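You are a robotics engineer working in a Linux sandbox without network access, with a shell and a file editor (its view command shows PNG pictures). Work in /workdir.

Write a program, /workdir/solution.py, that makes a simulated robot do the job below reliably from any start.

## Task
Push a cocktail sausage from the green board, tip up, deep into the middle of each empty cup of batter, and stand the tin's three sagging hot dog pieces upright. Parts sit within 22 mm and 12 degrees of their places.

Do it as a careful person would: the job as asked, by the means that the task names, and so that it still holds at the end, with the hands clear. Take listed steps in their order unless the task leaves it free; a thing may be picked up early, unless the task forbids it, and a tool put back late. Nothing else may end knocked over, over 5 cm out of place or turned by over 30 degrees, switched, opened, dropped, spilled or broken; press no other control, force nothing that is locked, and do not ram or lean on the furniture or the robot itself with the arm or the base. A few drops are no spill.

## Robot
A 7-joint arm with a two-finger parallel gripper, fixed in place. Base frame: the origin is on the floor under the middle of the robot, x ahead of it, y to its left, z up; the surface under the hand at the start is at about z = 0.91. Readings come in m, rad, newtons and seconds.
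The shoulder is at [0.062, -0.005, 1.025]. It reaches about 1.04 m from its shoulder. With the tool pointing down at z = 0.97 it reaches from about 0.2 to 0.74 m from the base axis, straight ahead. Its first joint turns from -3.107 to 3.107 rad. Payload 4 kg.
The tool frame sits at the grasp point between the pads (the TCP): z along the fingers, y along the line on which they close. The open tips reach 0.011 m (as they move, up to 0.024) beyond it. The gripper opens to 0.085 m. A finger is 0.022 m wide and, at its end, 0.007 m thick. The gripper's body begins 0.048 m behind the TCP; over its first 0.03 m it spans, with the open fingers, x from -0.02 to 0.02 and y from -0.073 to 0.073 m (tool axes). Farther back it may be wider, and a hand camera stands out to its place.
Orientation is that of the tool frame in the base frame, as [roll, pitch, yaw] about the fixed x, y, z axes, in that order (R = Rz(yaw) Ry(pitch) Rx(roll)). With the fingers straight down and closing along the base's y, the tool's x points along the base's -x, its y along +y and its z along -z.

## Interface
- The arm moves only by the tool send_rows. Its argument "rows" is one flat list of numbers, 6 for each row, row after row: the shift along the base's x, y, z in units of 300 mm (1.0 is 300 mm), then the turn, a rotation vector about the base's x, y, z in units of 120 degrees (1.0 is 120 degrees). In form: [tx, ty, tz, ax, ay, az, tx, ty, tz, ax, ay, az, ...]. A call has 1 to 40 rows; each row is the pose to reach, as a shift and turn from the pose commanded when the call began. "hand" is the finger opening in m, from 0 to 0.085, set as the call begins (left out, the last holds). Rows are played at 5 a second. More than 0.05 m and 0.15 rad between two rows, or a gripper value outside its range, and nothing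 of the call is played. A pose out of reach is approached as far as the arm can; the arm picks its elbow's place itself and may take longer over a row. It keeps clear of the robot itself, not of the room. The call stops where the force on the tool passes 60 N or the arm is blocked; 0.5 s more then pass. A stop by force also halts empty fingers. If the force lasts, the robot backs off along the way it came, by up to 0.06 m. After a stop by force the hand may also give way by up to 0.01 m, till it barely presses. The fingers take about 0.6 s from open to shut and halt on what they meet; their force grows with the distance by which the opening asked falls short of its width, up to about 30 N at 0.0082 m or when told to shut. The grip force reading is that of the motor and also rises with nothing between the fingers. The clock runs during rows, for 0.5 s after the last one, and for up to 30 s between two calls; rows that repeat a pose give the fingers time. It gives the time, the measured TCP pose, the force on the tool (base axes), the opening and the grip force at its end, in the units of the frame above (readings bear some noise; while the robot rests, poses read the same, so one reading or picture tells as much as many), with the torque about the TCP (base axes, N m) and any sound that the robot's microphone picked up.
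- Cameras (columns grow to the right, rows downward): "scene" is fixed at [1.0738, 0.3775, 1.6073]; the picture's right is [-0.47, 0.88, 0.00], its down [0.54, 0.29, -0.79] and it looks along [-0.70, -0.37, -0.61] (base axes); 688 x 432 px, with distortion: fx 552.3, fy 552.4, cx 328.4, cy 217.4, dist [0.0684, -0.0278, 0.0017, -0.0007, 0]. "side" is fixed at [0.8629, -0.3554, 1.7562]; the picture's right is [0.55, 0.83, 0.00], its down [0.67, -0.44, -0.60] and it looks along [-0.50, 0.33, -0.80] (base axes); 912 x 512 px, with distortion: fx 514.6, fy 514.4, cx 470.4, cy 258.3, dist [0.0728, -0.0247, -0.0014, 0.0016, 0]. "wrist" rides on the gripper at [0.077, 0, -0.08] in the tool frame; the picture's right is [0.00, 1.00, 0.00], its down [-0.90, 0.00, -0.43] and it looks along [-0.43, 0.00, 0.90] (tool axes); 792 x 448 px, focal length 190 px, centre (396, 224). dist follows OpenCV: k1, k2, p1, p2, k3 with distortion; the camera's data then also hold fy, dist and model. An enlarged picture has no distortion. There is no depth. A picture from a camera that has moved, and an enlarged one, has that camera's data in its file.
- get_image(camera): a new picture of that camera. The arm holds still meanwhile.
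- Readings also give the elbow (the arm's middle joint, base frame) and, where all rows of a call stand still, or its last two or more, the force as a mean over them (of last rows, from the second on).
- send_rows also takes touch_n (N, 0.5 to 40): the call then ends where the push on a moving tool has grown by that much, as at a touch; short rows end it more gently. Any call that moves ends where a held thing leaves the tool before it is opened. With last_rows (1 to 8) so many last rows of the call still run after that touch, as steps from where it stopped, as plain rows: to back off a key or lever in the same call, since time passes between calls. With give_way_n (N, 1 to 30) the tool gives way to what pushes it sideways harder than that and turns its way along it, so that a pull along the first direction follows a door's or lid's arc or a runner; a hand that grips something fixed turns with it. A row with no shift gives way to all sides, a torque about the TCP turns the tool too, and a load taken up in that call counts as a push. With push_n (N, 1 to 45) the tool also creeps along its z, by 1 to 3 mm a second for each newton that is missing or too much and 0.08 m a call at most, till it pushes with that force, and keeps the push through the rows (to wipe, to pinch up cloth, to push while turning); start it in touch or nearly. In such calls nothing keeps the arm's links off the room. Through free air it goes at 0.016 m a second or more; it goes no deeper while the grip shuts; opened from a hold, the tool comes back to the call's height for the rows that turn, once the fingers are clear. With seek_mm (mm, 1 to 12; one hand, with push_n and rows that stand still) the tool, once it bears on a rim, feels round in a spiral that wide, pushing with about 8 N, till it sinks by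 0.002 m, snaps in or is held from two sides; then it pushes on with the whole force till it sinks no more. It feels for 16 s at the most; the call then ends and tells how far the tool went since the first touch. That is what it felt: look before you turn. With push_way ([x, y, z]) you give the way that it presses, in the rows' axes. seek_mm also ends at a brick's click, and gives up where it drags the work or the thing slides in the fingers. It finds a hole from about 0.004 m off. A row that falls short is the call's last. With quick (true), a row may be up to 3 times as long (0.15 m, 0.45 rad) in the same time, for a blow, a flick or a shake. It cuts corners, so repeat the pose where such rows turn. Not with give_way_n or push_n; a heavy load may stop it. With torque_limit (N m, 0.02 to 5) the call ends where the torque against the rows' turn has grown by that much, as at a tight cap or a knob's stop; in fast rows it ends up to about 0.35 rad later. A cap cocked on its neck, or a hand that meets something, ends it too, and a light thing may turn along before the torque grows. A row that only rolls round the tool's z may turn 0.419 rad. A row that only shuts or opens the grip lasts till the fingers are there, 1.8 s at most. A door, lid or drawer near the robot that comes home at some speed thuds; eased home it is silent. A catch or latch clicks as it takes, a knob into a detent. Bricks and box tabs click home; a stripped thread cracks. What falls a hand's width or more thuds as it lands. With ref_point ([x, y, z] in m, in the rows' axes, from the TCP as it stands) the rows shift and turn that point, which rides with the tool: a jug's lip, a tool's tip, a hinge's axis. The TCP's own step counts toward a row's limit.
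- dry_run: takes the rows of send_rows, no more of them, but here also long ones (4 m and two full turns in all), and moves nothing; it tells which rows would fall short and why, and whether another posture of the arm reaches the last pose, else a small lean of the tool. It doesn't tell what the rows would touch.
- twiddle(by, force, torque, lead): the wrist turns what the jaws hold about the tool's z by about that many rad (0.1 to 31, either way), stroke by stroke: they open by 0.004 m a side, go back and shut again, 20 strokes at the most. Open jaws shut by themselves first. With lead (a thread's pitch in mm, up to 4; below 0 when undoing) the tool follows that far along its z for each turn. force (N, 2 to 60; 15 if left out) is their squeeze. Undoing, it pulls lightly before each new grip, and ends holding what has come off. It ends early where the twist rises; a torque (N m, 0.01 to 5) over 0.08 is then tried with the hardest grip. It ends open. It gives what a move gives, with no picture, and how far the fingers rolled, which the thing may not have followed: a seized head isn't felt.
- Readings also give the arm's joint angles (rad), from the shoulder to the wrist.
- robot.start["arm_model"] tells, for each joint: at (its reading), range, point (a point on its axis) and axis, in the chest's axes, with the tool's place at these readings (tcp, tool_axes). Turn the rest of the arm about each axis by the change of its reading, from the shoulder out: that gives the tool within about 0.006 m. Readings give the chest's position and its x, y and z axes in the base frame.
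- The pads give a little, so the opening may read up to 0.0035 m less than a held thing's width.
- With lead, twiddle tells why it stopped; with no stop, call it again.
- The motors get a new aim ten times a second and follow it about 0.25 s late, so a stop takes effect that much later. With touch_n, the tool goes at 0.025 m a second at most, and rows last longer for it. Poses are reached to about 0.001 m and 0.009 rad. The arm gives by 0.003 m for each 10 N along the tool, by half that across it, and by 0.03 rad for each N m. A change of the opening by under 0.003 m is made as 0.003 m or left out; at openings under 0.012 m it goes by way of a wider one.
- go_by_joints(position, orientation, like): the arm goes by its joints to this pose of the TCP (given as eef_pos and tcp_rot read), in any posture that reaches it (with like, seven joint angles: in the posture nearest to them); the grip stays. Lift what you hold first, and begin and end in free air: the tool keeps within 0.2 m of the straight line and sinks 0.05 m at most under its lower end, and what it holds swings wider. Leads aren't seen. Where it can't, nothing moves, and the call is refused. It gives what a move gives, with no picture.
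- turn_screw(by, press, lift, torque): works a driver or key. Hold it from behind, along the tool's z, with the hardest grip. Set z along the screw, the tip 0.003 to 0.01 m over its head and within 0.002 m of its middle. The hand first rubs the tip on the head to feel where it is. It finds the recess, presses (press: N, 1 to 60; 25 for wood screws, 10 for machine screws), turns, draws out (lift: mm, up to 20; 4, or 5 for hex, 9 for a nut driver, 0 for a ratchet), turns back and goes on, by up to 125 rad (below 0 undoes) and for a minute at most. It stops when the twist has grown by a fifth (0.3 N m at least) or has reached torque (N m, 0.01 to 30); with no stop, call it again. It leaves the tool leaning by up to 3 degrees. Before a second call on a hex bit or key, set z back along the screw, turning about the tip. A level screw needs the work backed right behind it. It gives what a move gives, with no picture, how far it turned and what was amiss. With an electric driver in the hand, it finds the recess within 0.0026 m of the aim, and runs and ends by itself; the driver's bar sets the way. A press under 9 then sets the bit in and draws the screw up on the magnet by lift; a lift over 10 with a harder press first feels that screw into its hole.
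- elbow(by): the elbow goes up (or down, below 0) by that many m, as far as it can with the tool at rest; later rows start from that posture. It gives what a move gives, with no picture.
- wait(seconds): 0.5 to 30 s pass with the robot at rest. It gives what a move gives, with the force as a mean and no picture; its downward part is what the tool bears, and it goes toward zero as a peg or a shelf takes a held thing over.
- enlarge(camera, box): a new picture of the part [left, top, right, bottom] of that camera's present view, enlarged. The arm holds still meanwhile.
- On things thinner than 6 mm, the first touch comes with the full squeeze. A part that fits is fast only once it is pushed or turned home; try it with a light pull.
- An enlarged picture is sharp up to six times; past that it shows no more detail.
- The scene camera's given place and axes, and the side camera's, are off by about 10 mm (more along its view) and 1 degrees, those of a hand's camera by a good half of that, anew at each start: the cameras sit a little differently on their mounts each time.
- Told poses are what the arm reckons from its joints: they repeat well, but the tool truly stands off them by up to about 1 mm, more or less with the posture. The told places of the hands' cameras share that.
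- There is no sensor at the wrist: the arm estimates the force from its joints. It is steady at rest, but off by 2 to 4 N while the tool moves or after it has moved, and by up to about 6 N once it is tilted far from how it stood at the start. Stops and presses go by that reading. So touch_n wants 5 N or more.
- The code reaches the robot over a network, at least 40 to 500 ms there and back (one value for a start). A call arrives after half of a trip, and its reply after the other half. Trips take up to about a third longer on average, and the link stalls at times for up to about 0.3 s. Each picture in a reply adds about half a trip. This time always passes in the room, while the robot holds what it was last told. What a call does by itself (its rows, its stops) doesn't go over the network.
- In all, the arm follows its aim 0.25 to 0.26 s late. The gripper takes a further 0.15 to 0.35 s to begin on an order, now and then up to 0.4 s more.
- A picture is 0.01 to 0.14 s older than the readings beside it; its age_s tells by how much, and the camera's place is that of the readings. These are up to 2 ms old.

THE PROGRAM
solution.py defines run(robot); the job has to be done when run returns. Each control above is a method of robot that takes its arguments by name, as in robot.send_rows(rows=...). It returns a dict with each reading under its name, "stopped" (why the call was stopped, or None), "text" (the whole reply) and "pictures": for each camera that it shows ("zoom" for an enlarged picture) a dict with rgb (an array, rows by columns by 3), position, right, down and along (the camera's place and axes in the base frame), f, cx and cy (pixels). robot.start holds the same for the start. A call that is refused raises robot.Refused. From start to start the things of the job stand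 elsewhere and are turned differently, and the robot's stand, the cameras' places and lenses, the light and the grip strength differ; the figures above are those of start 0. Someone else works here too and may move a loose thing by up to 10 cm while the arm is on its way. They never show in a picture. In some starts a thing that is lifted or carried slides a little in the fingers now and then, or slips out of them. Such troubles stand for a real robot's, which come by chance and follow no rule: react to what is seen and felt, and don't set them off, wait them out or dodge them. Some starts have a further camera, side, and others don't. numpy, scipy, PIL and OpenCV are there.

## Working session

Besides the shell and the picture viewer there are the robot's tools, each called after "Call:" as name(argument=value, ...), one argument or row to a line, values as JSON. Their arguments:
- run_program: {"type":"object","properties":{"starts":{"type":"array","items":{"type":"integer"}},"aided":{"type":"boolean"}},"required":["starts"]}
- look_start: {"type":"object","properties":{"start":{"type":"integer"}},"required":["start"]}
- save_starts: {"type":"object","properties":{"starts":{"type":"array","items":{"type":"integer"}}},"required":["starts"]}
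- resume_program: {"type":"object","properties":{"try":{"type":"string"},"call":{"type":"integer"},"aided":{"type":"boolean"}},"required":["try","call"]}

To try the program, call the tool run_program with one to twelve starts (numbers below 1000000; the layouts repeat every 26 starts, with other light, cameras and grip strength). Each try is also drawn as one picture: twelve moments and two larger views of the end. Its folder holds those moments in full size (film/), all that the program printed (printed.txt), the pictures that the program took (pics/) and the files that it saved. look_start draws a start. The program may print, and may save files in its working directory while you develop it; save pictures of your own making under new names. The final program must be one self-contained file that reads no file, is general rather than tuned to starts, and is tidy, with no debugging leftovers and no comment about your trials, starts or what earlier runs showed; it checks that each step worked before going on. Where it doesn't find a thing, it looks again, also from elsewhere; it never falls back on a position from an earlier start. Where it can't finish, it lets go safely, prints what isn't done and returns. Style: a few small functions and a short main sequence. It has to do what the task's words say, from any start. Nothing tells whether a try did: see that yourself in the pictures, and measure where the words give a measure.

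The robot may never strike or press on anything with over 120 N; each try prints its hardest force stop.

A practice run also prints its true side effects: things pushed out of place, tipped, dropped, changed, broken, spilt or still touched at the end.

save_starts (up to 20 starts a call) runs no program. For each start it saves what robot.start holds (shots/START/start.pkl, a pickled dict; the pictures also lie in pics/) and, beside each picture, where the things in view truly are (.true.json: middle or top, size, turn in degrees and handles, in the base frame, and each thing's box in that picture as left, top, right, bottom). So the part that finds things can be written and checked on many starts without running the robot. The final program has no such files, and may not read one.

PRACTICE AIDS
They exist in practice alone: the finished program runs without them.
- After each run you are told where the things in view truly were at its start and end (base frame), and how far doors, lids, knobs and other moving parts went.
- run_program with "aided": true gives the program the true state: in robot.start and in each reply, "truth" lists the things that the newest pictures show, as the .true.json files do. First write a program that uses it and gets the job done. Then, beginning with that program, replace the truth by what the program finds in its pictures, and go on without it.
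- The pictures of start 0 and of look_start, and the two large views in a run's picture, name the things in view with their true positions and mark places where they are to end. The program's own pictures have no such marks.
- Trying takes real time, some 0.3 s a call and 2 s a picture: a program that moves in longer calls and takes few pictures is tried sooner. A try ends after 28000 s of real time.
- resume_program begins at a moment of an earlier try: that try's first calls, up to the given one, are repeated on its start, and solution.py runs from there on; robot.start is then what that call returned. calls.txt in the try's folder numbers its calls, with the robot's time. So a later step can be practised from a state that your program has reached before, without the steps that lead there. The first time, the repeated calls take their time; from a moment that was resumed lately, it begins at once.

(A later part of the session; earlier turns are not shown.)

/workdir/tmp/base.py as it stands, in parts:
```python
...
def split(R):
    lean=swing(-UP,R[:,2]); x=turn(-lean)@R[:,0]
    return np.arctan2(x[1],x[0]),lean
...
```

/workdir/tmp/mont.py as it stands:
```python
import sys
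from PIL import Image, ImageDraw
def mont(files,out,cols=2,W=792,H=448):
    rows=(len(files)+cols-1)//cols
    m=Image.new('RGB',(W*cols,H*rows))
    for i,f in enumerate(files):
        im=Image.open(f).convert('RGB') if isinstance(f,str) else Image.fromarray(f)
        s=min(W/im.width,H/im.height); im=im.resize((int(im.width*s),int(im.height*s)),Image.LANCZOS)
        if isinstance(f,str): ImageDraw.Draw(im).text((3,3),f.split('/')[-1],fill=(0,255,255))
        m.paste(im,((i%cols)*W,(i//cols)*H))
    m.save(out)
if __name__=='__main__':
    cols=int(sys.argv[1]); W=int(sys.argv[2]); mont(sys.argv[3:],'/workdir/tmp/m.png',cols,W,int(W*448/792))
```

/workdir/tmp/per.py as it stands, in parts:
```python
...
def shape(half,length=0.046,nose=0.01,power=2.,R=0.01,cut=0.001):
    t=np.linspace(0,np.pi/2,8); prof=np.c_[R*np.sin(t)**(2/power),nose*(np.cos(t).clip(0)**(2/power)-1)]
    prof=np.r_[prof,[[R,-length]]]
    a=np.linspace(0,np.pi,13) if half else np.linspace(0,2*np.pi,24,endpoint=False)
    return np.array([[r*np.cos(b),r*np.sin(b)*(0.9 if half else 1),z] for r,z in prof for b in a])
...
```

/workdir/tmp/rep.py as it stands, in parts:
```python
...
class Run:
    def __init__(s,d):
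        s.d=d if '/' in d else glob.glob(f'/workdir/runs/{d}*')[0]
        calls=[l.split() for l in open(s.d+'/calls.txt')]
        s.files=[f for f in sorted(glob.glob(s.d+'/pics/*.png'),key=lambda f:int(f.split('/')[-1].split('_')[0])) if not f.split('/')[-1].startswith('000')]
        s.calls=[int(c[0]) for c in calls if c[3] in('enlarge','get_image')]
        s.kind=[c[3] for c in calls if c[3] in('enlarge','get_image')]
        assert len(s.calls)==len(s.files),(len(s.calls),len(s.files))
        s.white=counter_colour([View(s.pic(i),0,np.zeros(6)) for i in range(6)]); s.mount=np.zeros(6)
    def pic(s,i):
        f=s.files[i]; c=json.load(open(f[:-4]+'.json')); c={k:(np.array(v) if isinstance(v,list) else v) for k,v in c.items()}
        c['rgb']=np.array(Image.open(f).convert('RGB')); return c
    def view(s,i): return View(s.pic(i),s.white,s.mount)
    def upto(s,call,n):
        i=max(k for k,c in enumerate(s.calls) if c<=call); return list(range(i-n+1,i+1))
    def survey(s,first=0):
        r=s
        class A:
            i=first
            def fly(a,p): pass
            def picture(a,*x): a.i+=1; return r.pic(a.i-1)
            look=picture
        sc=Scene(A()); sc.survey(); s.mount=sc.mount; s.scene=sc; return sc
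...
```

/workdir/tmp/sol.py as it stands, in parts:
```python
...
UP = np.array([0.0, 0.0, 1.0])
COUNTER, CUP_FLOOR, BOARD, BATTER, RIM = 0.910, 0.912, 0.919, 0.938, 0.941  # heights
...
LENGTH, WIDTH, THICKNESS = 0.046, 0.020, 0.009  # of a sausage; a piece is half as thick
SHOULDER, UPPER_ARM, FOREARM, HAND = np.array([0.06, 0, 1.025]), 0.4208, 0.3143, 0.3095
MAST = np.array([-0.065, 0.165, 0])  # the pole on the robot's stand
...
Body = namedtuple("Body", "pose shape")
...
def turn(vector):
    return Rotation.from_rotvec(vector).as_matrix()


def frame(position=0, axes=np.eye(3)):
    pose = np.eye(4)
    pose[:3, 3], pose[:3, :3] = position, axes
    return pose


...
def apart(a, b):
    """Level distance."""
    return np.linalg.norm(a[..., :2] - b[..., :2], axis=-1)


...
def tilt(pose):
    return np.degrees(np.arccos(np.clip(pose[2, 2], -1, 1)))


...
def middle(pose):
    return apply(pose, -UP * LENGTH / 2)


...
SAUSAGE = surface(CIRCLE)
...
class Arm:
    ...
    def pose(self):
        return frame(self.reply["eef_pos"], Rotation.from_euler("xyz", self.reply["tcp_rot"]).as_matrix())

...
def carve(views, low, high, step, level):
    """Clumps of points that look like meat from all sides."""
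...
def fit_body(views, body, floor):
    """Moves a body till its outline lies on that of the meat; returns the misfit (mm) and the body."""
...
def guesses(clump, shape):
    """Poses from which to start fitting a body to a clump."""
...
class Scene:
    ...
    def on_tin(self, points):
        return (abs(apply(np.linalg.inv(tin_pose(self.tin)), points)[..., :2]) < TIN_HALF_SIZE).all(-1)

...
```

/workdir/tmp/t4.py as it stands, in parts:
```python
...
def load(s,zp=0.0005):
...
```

View /workdir/runs/012_start16/film.png

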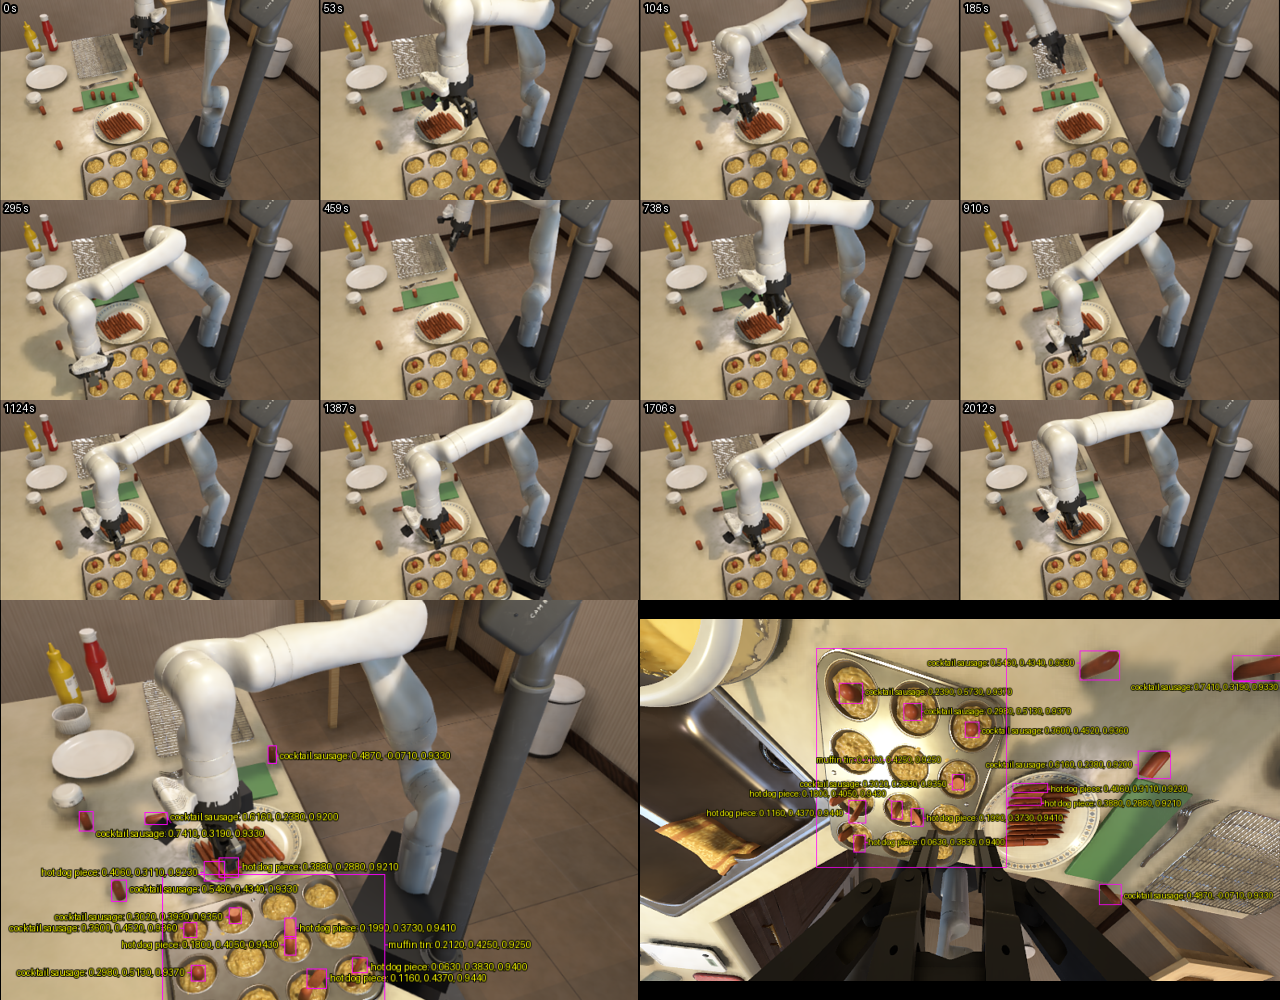

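```bash
cd /workdir && cat > tmp/t13.py <<'EOF'
import pickle,sys,numpy as np
sys.path.insert(0,'tmp'); from sol import *
np.set_printoptions(precision=3,suppress=True,linewidth=200)
def pts(q):
    R=turn(UP*q[0])@turn([0,q[1],0]); e=SHOULDER+R@UP*UPPER_ARM
    R=R@turn(-UP*q[2])@turn([0,q[3],0]); w=e+R@UP*FOREARM
    R=R@turn(-UP*q[4])@turn([0,q[5],0]); t=w+R@UP*HAND
    return e,w,t
rows=[]
for s in (16,11,10):
    for l in pickle.load(open(f'runs/013_start{s}/log.pkl','rb')):
        if l['tag']=='first':
            e,w,t=pts(l['like']); g=apart(np.linspace(e,w,20),MAST).min()
            pg=min(apart(np.linspace(*pts(q)[:2],20),MAST).min() for q in np.linspace(l['q0'],l['like'],20))
            rows.append((g,pg,l['ok'],*l['like'][:2],apart(e,MAST),apart(w,MAST),s))
rows.sort()
for r in rows[:75]: print(np.array(r,float))
print([np.array(r) for r in rows[75:] if not r[2]])
EOF
python3 tmp/t13.py | awk 'NR%1==0' | cut -c1-90 | paste - - | head -45
```

```text
[ 0.072  0.072  0.    -1.011 -0.331  0.072  0.384 11.   ]	[ 0.072  0.067  0.    -1.061 -0.337  0.072  0.381 11.   ]
[ 0.072  0.067  0.    -1.088 -0.341  0.072  0.379 11.   ]	[ 0.072  0.072  0.    -0.75  -0.343  0.072  0.379 10.   ]
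[ 0.072  0.068  0.    -1.099 -0.343  0.072  0.378 16.   ]	[ 0.072  0.072  0.    -1.008 -0.33   0.072  0.385 11.   ]
[ 0.077  0.077  0.    -0.698 -0.34   0.077  0.378 16.   ]	[ 0.079  0.079  1.    -0.961 -0.309  0.079  0.393 10.   ]
[ 0.08   0.08   0.    -0.784 -0.315  0.08   0.39  10.   ]	[ 0.085  0.085  0.    -0.608 -0.34   0.085  0.376 11.   ]
[ 0.086  0.086  0.     1.792  0.061  0.184  0.174 10.   ]	[ 0.087  0.005  0.     2.65   0.075  0.179  0.169 10.   ]
[ 0.094  0.094  0.     1.746  0.055  0.187  0.18  10.   ]	[ 0.095  0.095  1.     1.741  0.09   0.174  0.193 11.   ]
[ 0.096  0.096  1.    -0.526 -0.332  0.096  0.377 10.   ]	[ 0.098  0.098  1.    -0.888 -0.261  0.098  0.412 11.   ]
[ 0.098  0.005  0.     2.715  0.004  0.205  0.165 11.   ]	[ 0.099  0.003  0.     2.715  0.006  0.205  0.16  10.   ]
[ 0.1    0.1    1.    -0.482 -0.343  0.1    0.371 10.   ]	[ 0.101  0.101  0.     1.713  0.058  0.186  0.186 10.   ]
[ 0.102  0.102  1.    -0.498 -0.32   0.102  0.38  11.   ]	[ 0.104  0.104  1.     1.696  0.21   0.138  0.245 11.   ]
[ 0.104  0.104  1.     1.694 -0.022  0.215  0.163 10.   ]	[ 0.106  0.106  1.    -0.436 -0.338  0.106  0.37  16.   ]
[ 0.107  0.107  1.    -0.945 -0.24   0.107  0.421 11.   ]	[ 0.108  0.068  0.    -1.425 -0.342  0.108  0.368 10.   ]
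[ 0.108  0.099  0.    -1.209 -0.26   0.108  0.409 10.   ]	[ 0.111  0.111  1.     1.654  0.282  0.125  0.279 11.   ]
[ 0.111  0.111  1.     1.652  0.225  0.137  0.259 11.   ]	[ 0.114  0.114  0.    -0.716 -0.231  0.114  0.422 16.   ]
[ 0.115  0.09   1.    -0.365 -0.343  0.115  0.365 11.   ]	[ 0.115  0.115  1.    -0.408 -0.305  0.115  0.382 16.   ]
[ 0.116  0.116  1.    -0.414 -0.3    0.116  0.384 16.   ]	[ 0.118  0.007  1.     2.826 -0.008  0.21   0.183 16.   ]
[ 0.12   0.068  0.    -1.513 -0.336  0.12   0.366 16.   ]	[ 0.121  0.121  1.     1.599 -0.092  0.24   0.161 16.   ]
[ 0.121  0.121  1.     1.595  0.284  0.131  0.291 16.   ]	[ 0.121  0.103  1.     1.698  0.616  0.121  0.387 10.   ]
[ 0.121  0.121  1.     1.592  0.124  0.168  0.232 10.   ]	[ 0.123  0.123  0.    -0.612 -0.221  0.123  0.423 16.   ]
[ 0.123  0.067  1.    -0.306 -0.342  0.123  0.362 10.   ]	[ 0.123  0.009  0.     2.857  0.025  0.199  0.2   11.   ]
[ 0.124  0.124  1.     1.58  -0.084  0.236  0.166 11.   ]	[ 0.13   0.13   1.     1.543 -0.025  0.215  0.192 16.   ]
[ 0.13   0.13   1.     1.539 -0.128  0.251  0.164 11.   ]	[ 0.133  0.133  1.     1.523 -0.014  0.212  0.199 16.   ]
[ 0.134  0.134  1.     1.516  0.391  0.134  0.344 11.   ]	[ 0.135  0.133  0.    -1.099 -0.177  0.135  0.445 16.   ]
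[ 0.137  0.137  1.     1.498  0.288  0.141  0.31  16.   ]	[ 0.137  0.137  1.     1.495  0.185  0.158  0.273 16.   ]
[ 0.138  0.138  0.    -0.901 -0.166  0.138  0.451 16.   ]	[ 0.138  0.138  1.     1.49  -0.176  0.267  0.163 11.   ]
[ 0.138  0.138  1.     1.488 -0.159  0.261  0.167 11.   ]	[ 0.139  0.008  0.     2.957 -0.095  0.238  0.184 11.   ]
[ 0.14   0.137  1.    -0.22  -0.282  0.14   0.379 11.   ]	[ 0.141  0.141  1.     1.471 -0.185  0.269  0.164 10.   ]
[ 0.142  0.008  1.     2.971 -0.045  0.221  0.201 16.   ]	[ 0.142  0.142  1.     1.465 -0.187  0.269  0.165 16.   ]
[ 0.142  0.142  1.    -0.835 -0.156  0.142  0.454 16.   ]	[ 0.142  0.142  1.     1.463 -0.204  0.275  0.162 10.   ]
[ 0.142  0.142  1.     1.461 -0.104  0.241  0.186 11.   ]	[ 0.143  0.143  1.     1.46  -0.197  0.273  0.164 16.   ]
[ 0.144  0.005  0.     2.987  0.003  0.206  0.205 16.   ]	[ 0.144  0.104  1.    -0.165 -0.303  0.144  0.368 10.   ]
[ 0.146  0.146  1.    -0.523 -0.166  0.146  0.442 11.   ]	[ 0.146  0.119  1.     1.439  0.116  0.176  0.26  16.   ]
[ 0.146  0.125  1.     1.578  0.618  0.146  0.406 10.   ]	[ 0.146  0.146  1.     1.435 -0.215  0.278  0.166 16.   ]
[ 0.148  0.141  1.    -0.202 -0.238  0.148  0.395 10.   ]	[ 0.148  0.148  1.    -0.925 -0.14   0.148  0.461 10.   ]
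[ 0.148  0.148  1.     1.421 -0.212  0.276  0.169 10.   ]	[ 0.149  0.149  1.     1.418 -0.251  0.29   0.163 16.   ]
[ 0.149  0.149  1.     1.418 -0.025  0.214  0.217 10.   ]	[ 0.149  0.149  1.     1.414 -0.213  0.276  0.17  10.   ]
[ 0.149  0.149  1.     1.414 -0.235  0.284  0.166 11.   ]	[array([ 0.171,  0.114,  0.   , -3.092, -0.107,  0.235,  0.228, 11.   ]), array([ 0.18 ,  
```

```bash
cd /workdir && grep -h -B9 -A9 "0.168, 0.645, 0.946" runs/012_start11/trace.txt | cut -c1-200;  grep -h -B9 -A0 "0.089, 0.44, 0.95\]" runs/012_start14/trace.txt | cut -c1-200; for s in 5 10 11 12 14 16 21 24; do echo $s $(grep -A1 tin_in_place runs/012_start$s/trace.txt | grep "truth cock" | sed 's/.*, \([01]\.[0-9]*\)\] tilt \([0-9]*\).*/\1,\2/'); done
```

```text
   [114] holds True 0.0188 18.5
   [115] tin_in_place True [0.4 2.8 2.2 2.  6.5 3.9]
      truth cocktai [0.169, 0.645, 1.007] tilt 1 yaw 25.0 [0.984, 1.031]
   before lower, held at tip [ 168.8  645.5 1031.4] mid [ 168.8  645.5 1008.4] tilt 0.1 dir -6 xyaw -165
   [117] STOP stopped in row 12: the force on the tool changed by as much as was asked; the commanded pose now lies on the r [0.5, -0.5, 0.5] 0.0188 [0.1646, 0.6441, 0.9737]
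   [117] feel False err [ 0.1 -0.4 11.6] F [0.5, -0.5, 0.5] w 0.0188 18.5 dq [-0.3  0.2 -1.  -0.   0.8  0.2 -0.3]
   [124] refused go_by_joints it found no way there; nothing moved [0.  0.5 1.1] [ 1.7  0.4  0.   1.2  0.1  1.4 -0.3] [1.447, 0.709, -0.051, 0.607, 0.051, 1.63, -0.07]
240 [128] examine [168.4 645.6 939.5] cpu 0.3 errs [0.27, 0.28, 0.29]
      tip [168.2 645.4 969.8] mid [168.  645.8 946.9] tilt 1.1 dir -57 xyaw -142
      truth cocktai [0.168, 0.645, 0.946] tilt 1 yaw 25.0 [0.923, 0.969]
   plan cost 0.77 w 20 gcost 0.06 pitch 10 tip in tool [ 3.5 -0.   3.8] q [ 1.  -0.1  1.2  0.4] [ 1.  -0.1  1.2  0.4] to tip [167.8 646.1 964.9] mid [167.8 646.1 941.9] tilt 0.0 dir -133 xyaw 98 cpu 0
   [131] shows True [-2.  -0.1  0.4]
   [132] feel True err [-0.2 -0.3 -0.1] F [0.8, 0.6, 1.0] w 0.0356 0.1 dq [-0.   0.  -0.1 -0.   0.1  0.  -0. ]
   [133] holds True 0.0188 18.4
   [134] feel True err [-0.4 -0.3 -0.1] F [0.7, -0.2, 0.0] w 0.0188 17.9 dq [-0.   0.  -0.1 -0.   0.1  0.  -0. ]
   [135] feel True err [-0.2 -0.   0.3] F [0.9, 0.3, 1.0] w 0.0188 17.8 dq [-0.   0.  -0.1 -0.   0.1  0.  -0. ]
   [143] refused go_by_joints it found no way there; nothing moved [0.  0.5 1.1] [ 1.7  0.4  0.   1.2  0.1  1.4 -0.3] [1.456, 0.707, -0.019, 0.611, 0.026, 1.625, -0.058]
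268 [147] examine [168.4 645.6 939.5] cpu 0.3 errs [0.21, 0.21, 0.21]
      tip [169.3 645.9 960. ] mid [167.5 646.6 937.1] tilt 4.7 dir -19 xyaw -106
   [324] holds True 0.0189 13.8
   [325] tin_in_place True [9.5 3.6 2.  3.2 3.6 0.8 3.1 1.5 0.9]
      truth cocktai [0.089, 0.44, 1.008] tilt 1 yaw -160.0 [0.985, 1.031]
   before lower, held at tip [  88.1  441.2 1031.8] mid [  88.1  441.1 1008.8] tilt 0.1 dir 108 xyaw 120
   [327] STOP stopped in row 5: the held thing left the tool; the commanded pose is now the measured one [-0.6, -0.2, 2.3] 0.0152 [0.0881, 0.4411, 0.9912]
   [327] feel False err [-0.2  0.2 28.7] F [-0.6, -0.2, 2.3] w 0.0152 0.4 dq [-0.4  0.1 -0.6 -0.   0.3  0.  -0.2]
   [334] refused go_by_joints it found no way there; nothing moved [-0.2  0.3  1.1] [ 2.7  0.   0.   1.9  0.9  1.1 -1.6] [1.485, 0.613, -0.028, 0.785, 0.016, 1.941, 0.005]
611 [340] examine [ 88.3 440.9 939.5] cpu 0.3 errs [0.3, 0.32, 0.32]
      tip [ 89.2 440.5 974.7] mid [ 89.4 440.1 951.7] tilt 1.1 dir 128 xyaw 10
      truth cocktai [0.089, 0.44, 0.95] tilt 0 yaw -161.0 [0.927, 0.973]
5 1.006,0 1.009,0 1.009,1 1.008,1 1.009,0 1.008,0 1.008,0 1.009,1 1.009,0
10 1.008,0 1.007,0 1.008,0 1.008,0 1.005,0 1.008,1 1.008,0 1.008,1 1.008,1
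11 1.009,0 1.008,1 1.007,1 1.008,1 1.008,0 1.008,1 1.007,0 1.008,1 1.008,1
12 1.009,0 1.009,0 1.009,0 1.009,0 1.008,0 1.008,1 1.009,0 1.009,0 1.009,0
14 1.007,0 1.009,1 1.009,1 1.008,0 1.009,0 1.008,0 1.009,0 1.008,1 1.008,1
16 1.009,1 1.008,1 1.009,0 1.003,179
21 1.008,1 1.009,0 1.009,1 1.008,0 1.008,1 1.008,0 1.008,1 1.009,0 1.008,1
24 1.008,0 1.008,0 1.009,0 1.009,0 1.009,0 1.009,1 1.008,0 1.009,0 1.008,0
```

```bash
cd /workdir && sed -i 's/for i in range(6)\]); s.mount/for i in range(8)]); s.mount/' tmp/rep.py && cat > tmp/t14.py <<'EOF'
from rep import *
r=Run('012_start16'); sc=r.survey(); ims=[]
for call in (192,217,239):
    for i in r.upto(call,3): ims.append(r.pic(i)['rgb'])
r=Run('012_start12')
import re
for l in open(r.d+'/trace.txt'):
    if 'examine' in l: call=int(re.search(r'\[(\d+)\]',l).group(1))
    if l.startswith('      tip') and 'tilt 90' in l: last=call
for i in r.upto(last,3): ims.append(r.pic(i)['rgb'])
ims=[cv2.resize(im[im.shape[0]//2-190:im.shape[0]//2+190,im.shape[1]//2-230:im.shape[1]//2+230],(400,330),interpolation=cv2.INTER_AREA) for im in ims]
Image.fromarray(np.vstack([np.hstack(ims[i:i+3]) for i in range(0,12,3)])).save('/workdir/tmp/m.png')
EOF
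cd tmp && python3 t14.py
```

```text
(no output)
```

View /workdir/tmp/m.png

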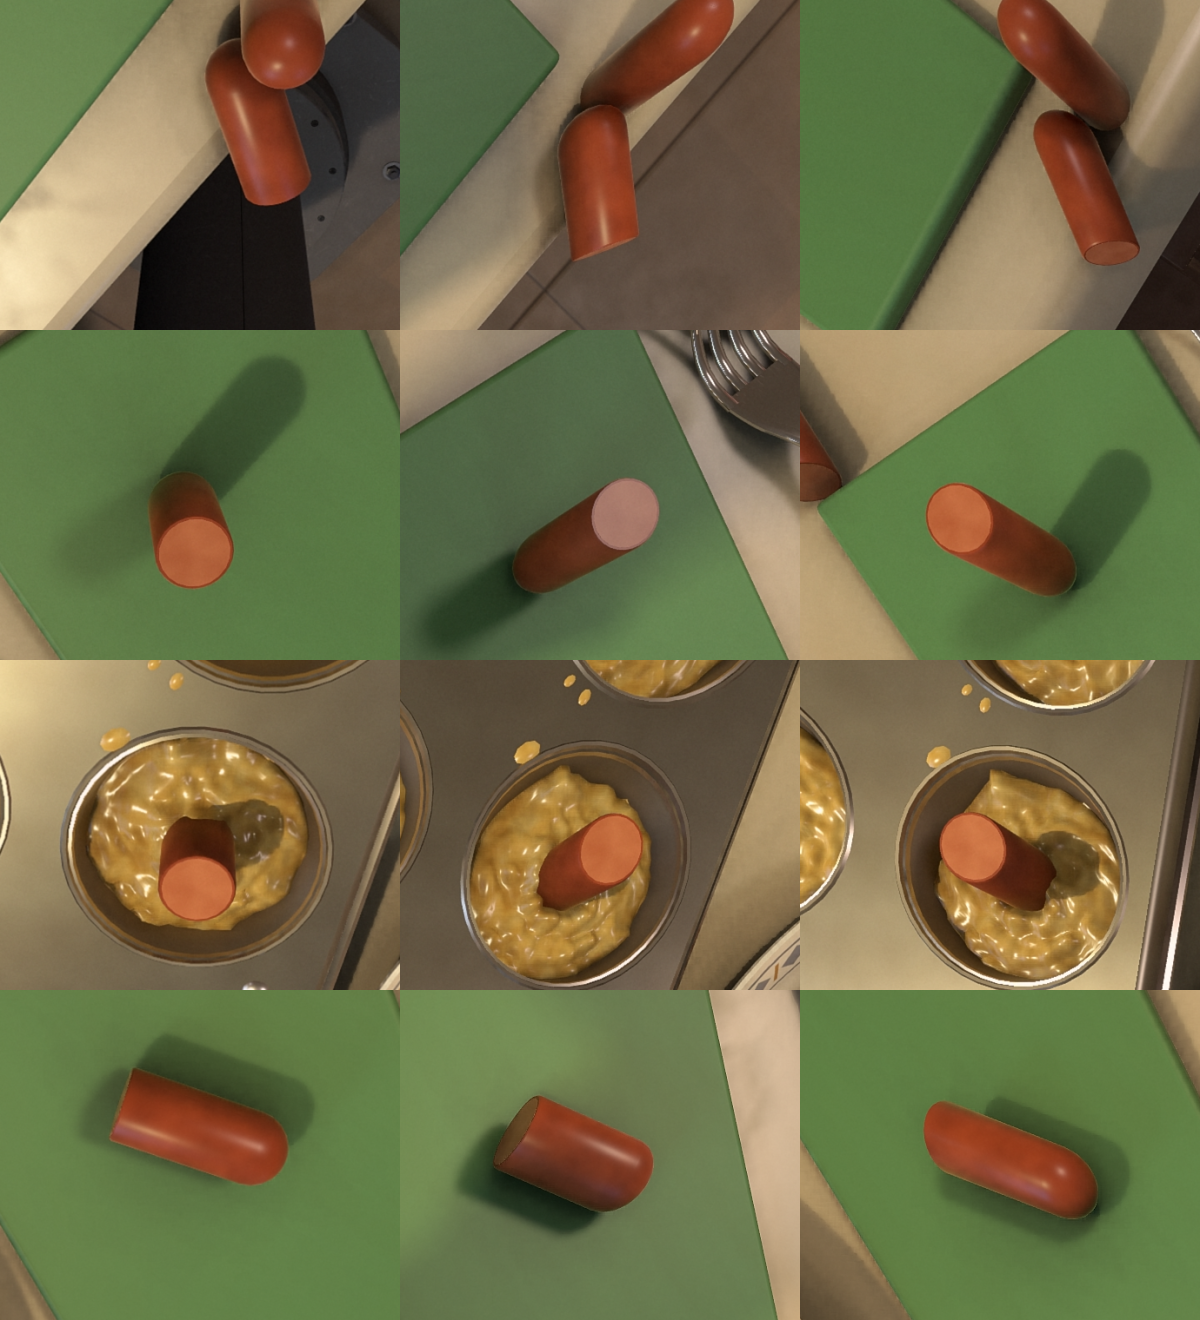

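```bash
cd /workdir && cat > tmp/t15.py <<'EOF'
from rep import *
import pickle
def cases(name):
    r=Run(name); sc=r.survey(); L=open(r.d+'/trace.txt').read().splitlines(); out=[]
    for i,l in enumerate(L):
        m=re.match(r'\d+ \[(\d+)\] examine \[(.*?)\]',l)
        if not m: continue
        j=i+1; T=[]
        while L[j].startswith('      t'):
            t=re.match(r'\s+truth (\w+).* (\[.*?\]) tilt (\d+) yaw (\S+)',L[j]); j+=1
            if t: T.append((t.group(1),np.array(eval(t.group(2))),int(t.group(3)),float(t.group(4))))
        spot=np.array(m.group(2).split(),float)/1000
        T=[t for t in T if t[0]=='cocktai' and apart(t[1],spot)<0.04]
        if T: out.append((int(m.group(1)),spot,T))
    return r,sc,out
def flipped(body): return Body(body.pose@frame(-UP*LENGTH,np.diag([1.,-1,-1])),body.shape)
if __name__=='__main__':
  for name in sys.argv[1:]:
    r,sc,C=cases(name); o=[]
    for call,spot,T in C[:26]:
        views=[r.view(i) for i in r.upto(call,3)]
        floor=BATTER if sc.on_tin(spot) else COUNTER
        clumps=carve(views,[*spot[:2]-0.05,floor+0.004],[*spot[:2]+0.05,0.99],0.0015,0.19)
        fits=sorted([fit_body(views,Body(p,SAUSAGE),floor) for c in clumps for p in guesses(c,SAUSAGE)],key=lambda f:f[0])
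        fits=[f for f in fits if apart(middle(f[1].pose),T[0][1])<0.02] or fits
        e,b=fits[0]; e2,b2=fit_body(views,flipped(b),floor)
        o.append('%s%d:%.2f/%.2f(%.0f,%.0f,%.0f)'%('T' if floor>COUNTER else 'c',T[0][2],e,e2,tilt(b.pose),1000*(middle(b.pose)-T[0][1])[2],1000*(middle(b2.pose)-T[0][1])[2]))
    print(name,*o,flush=True)
EOF
cd tmp && python3 t15.py 012_start16 012_start10 012_start12 012_start14 012_start21
```

```text
012_start16 c0:0.32/0.58(4,-0,-8) c0:0.30/0.43(3,-0,-8) T1:0.19/0.22(2,1,-8) c0:0.35/0.50(6,-0,-8) T1:0.20/0.26(3,0,-8) c0:0.30/0.49(4,-1,-9) T0:0.22/0.25(1,0,-8) c89:0.78/0.45(89,0,0) c180:0.32/0.15(0,6,-2) T179:0.41/0.18(2,7,-1) T179:0.41/0.18(2,7,-1) T179:0.41/0.19(1,8,0) T179:0.41/0.18(1,8,0) T179:0.41/0.18(1,8,0) T179:0.41/0.18(1,8,0) T179:0.41/0.18(1,8,-0) T179:0.41/0.18(1,8,-0) T179:0.40/0.17(0,8,-0) T179:0.41/0.18(1,8,-0) T179:0.41/0.18(1,8,-0) T179:0.41/0.19(1,8,-0) T179:0.41/0.18(2,7,-1) T179:0.41/0.18(1,8,-0) T179:0.41/0.18(1,8,-0) T179:0.41/0.18(2,7,-1) T179:0.40/0.17(1,8,-0)
012_start10 c0:0.36/0.53(3,1,-8) T1:0.22/0.21(2,1,-7) c0:0.37/0.58(2,2,-7) T0:0.21/0.21(1,1,-7) c0:0.34/0.43(2,1,-7) c0:0.21/0.30(1,1,-7) T0:0.22/0.17(2,1,-7) c0:0.19/0.25(1,1,-7) T0:0.22/0.21(1,1,-7) c0:0.18/0.24(1,1,-7) T0:0.21/0.19(2,1,-7) c0:0.21/0.25(1,1,-7) T1:0.19/0.20(3,1,-7) c0:0.20/0.27(1,1,-7) T0:0.23/0.23(0,1,-7) c90:0.30/0.65(90,-0,0) c90:0.34/0.63(89,-1,-0) c0:0.34/0.51(4,1,-7) T1:0.24/0.25(3,2,-6) c90:0.45/0.64(90,1,1) c90:0.27/0.65(90,-1,-1) c0:0.37/0.63(3,1,-7) T1:0.22/0.22(2,2,-6)
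012_start12 c0:0.39/0.60(4,-0,-8) T0:0.22/0.20(1,1,-8) c0:0.35/0.53(7,-0,-8) T0:0.23/0.23(2,0,-8) c0:0.36/0.49(6,-0,-8) T0:0.23/0.22(2,1,-7) c0:0.32/0.43(2,-0,-8) T0:0.23/0.22(2,0,-8) c0:0.20/0.25(1,0,-8) T0:0.22/0.23(2,0,-8) c0:0.19/0.28(1,0,-8) T1:0.19/0.21(3,1,-7) c0:0.32/0.33(1,0,-8) T0:0.21/0.25(3,0,-8) c0:0.24/0.25(1,-0,-8) T0:0.23/0.24(2,1,-8) c90:0.26/0.75(91,0,-1) c90:0.33/0.65(89,-2,-1) c0:0.36/0.50(6,-0,-8) T0:0.23/0.20(4,0,-8)
012_start14 c0:0.28/0.44(2,0,-8) T0:0.21/0.23(1,0,-8) c0:0.37/0.56(3,0,-8) T0:0.22/0.24(1,1,-7) c0:0.41/0.58(6,0,-8) T1:0.16/0.22(2,1,-7) c0:0.34/0.47(3,0,-8) T0:0.21/0.23(1,1,-7) c0:0.41/0.59(1,0,-8) T0:0.20/0.22(1,1,-8) c0:0.33/0.42(6,0,-8) T0:0.18/0.20(1,1,-8) c0:0.19/0.25(0,0,-8) T0:0.20/0.27(2,1,-7) c0:0.17/0.24(1,0,-8) T1:0.20/0.20(3,1,-8) c90:0.37/0.65(90,0,1) c0:0.39/0.59(4,-0,-8) T0:0.31/0.33(1,2,-7) T1:0.20/0.19(3,2,-7)
012_start21 c0:0.35/0.51(2,0,-8) T1:0.17/0.23(2,1,-7) c0:0.30/0.41(1,0,-8) T0:0.21/0.24(3,0,-8) c0:0.31/0.48(5,-0,-8) T1:0.24/0.32(4,1,-7) T1:0.20/0.21(3,1,-7) c0:0.26/0.46(1,0,-8) T0:0.18/0.22(2,1,-7) c0:0.33/0.34(1,1,-7) T1:0.20/0.27(3,1,-8) c0:0.18/0.23(0,1,-8) T0:0.21/0.26(0,1,-8) c0:0.19/0.27(1,1,-8) T1:0.17/0.27(1,1,-7) c0:0.16/0.23(1,0,-8) T0:0.21/0.25(2,1,-7) c0:0.23/0.23(1,1,-8) T1:0.19/0.29(2,0,-8)
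```

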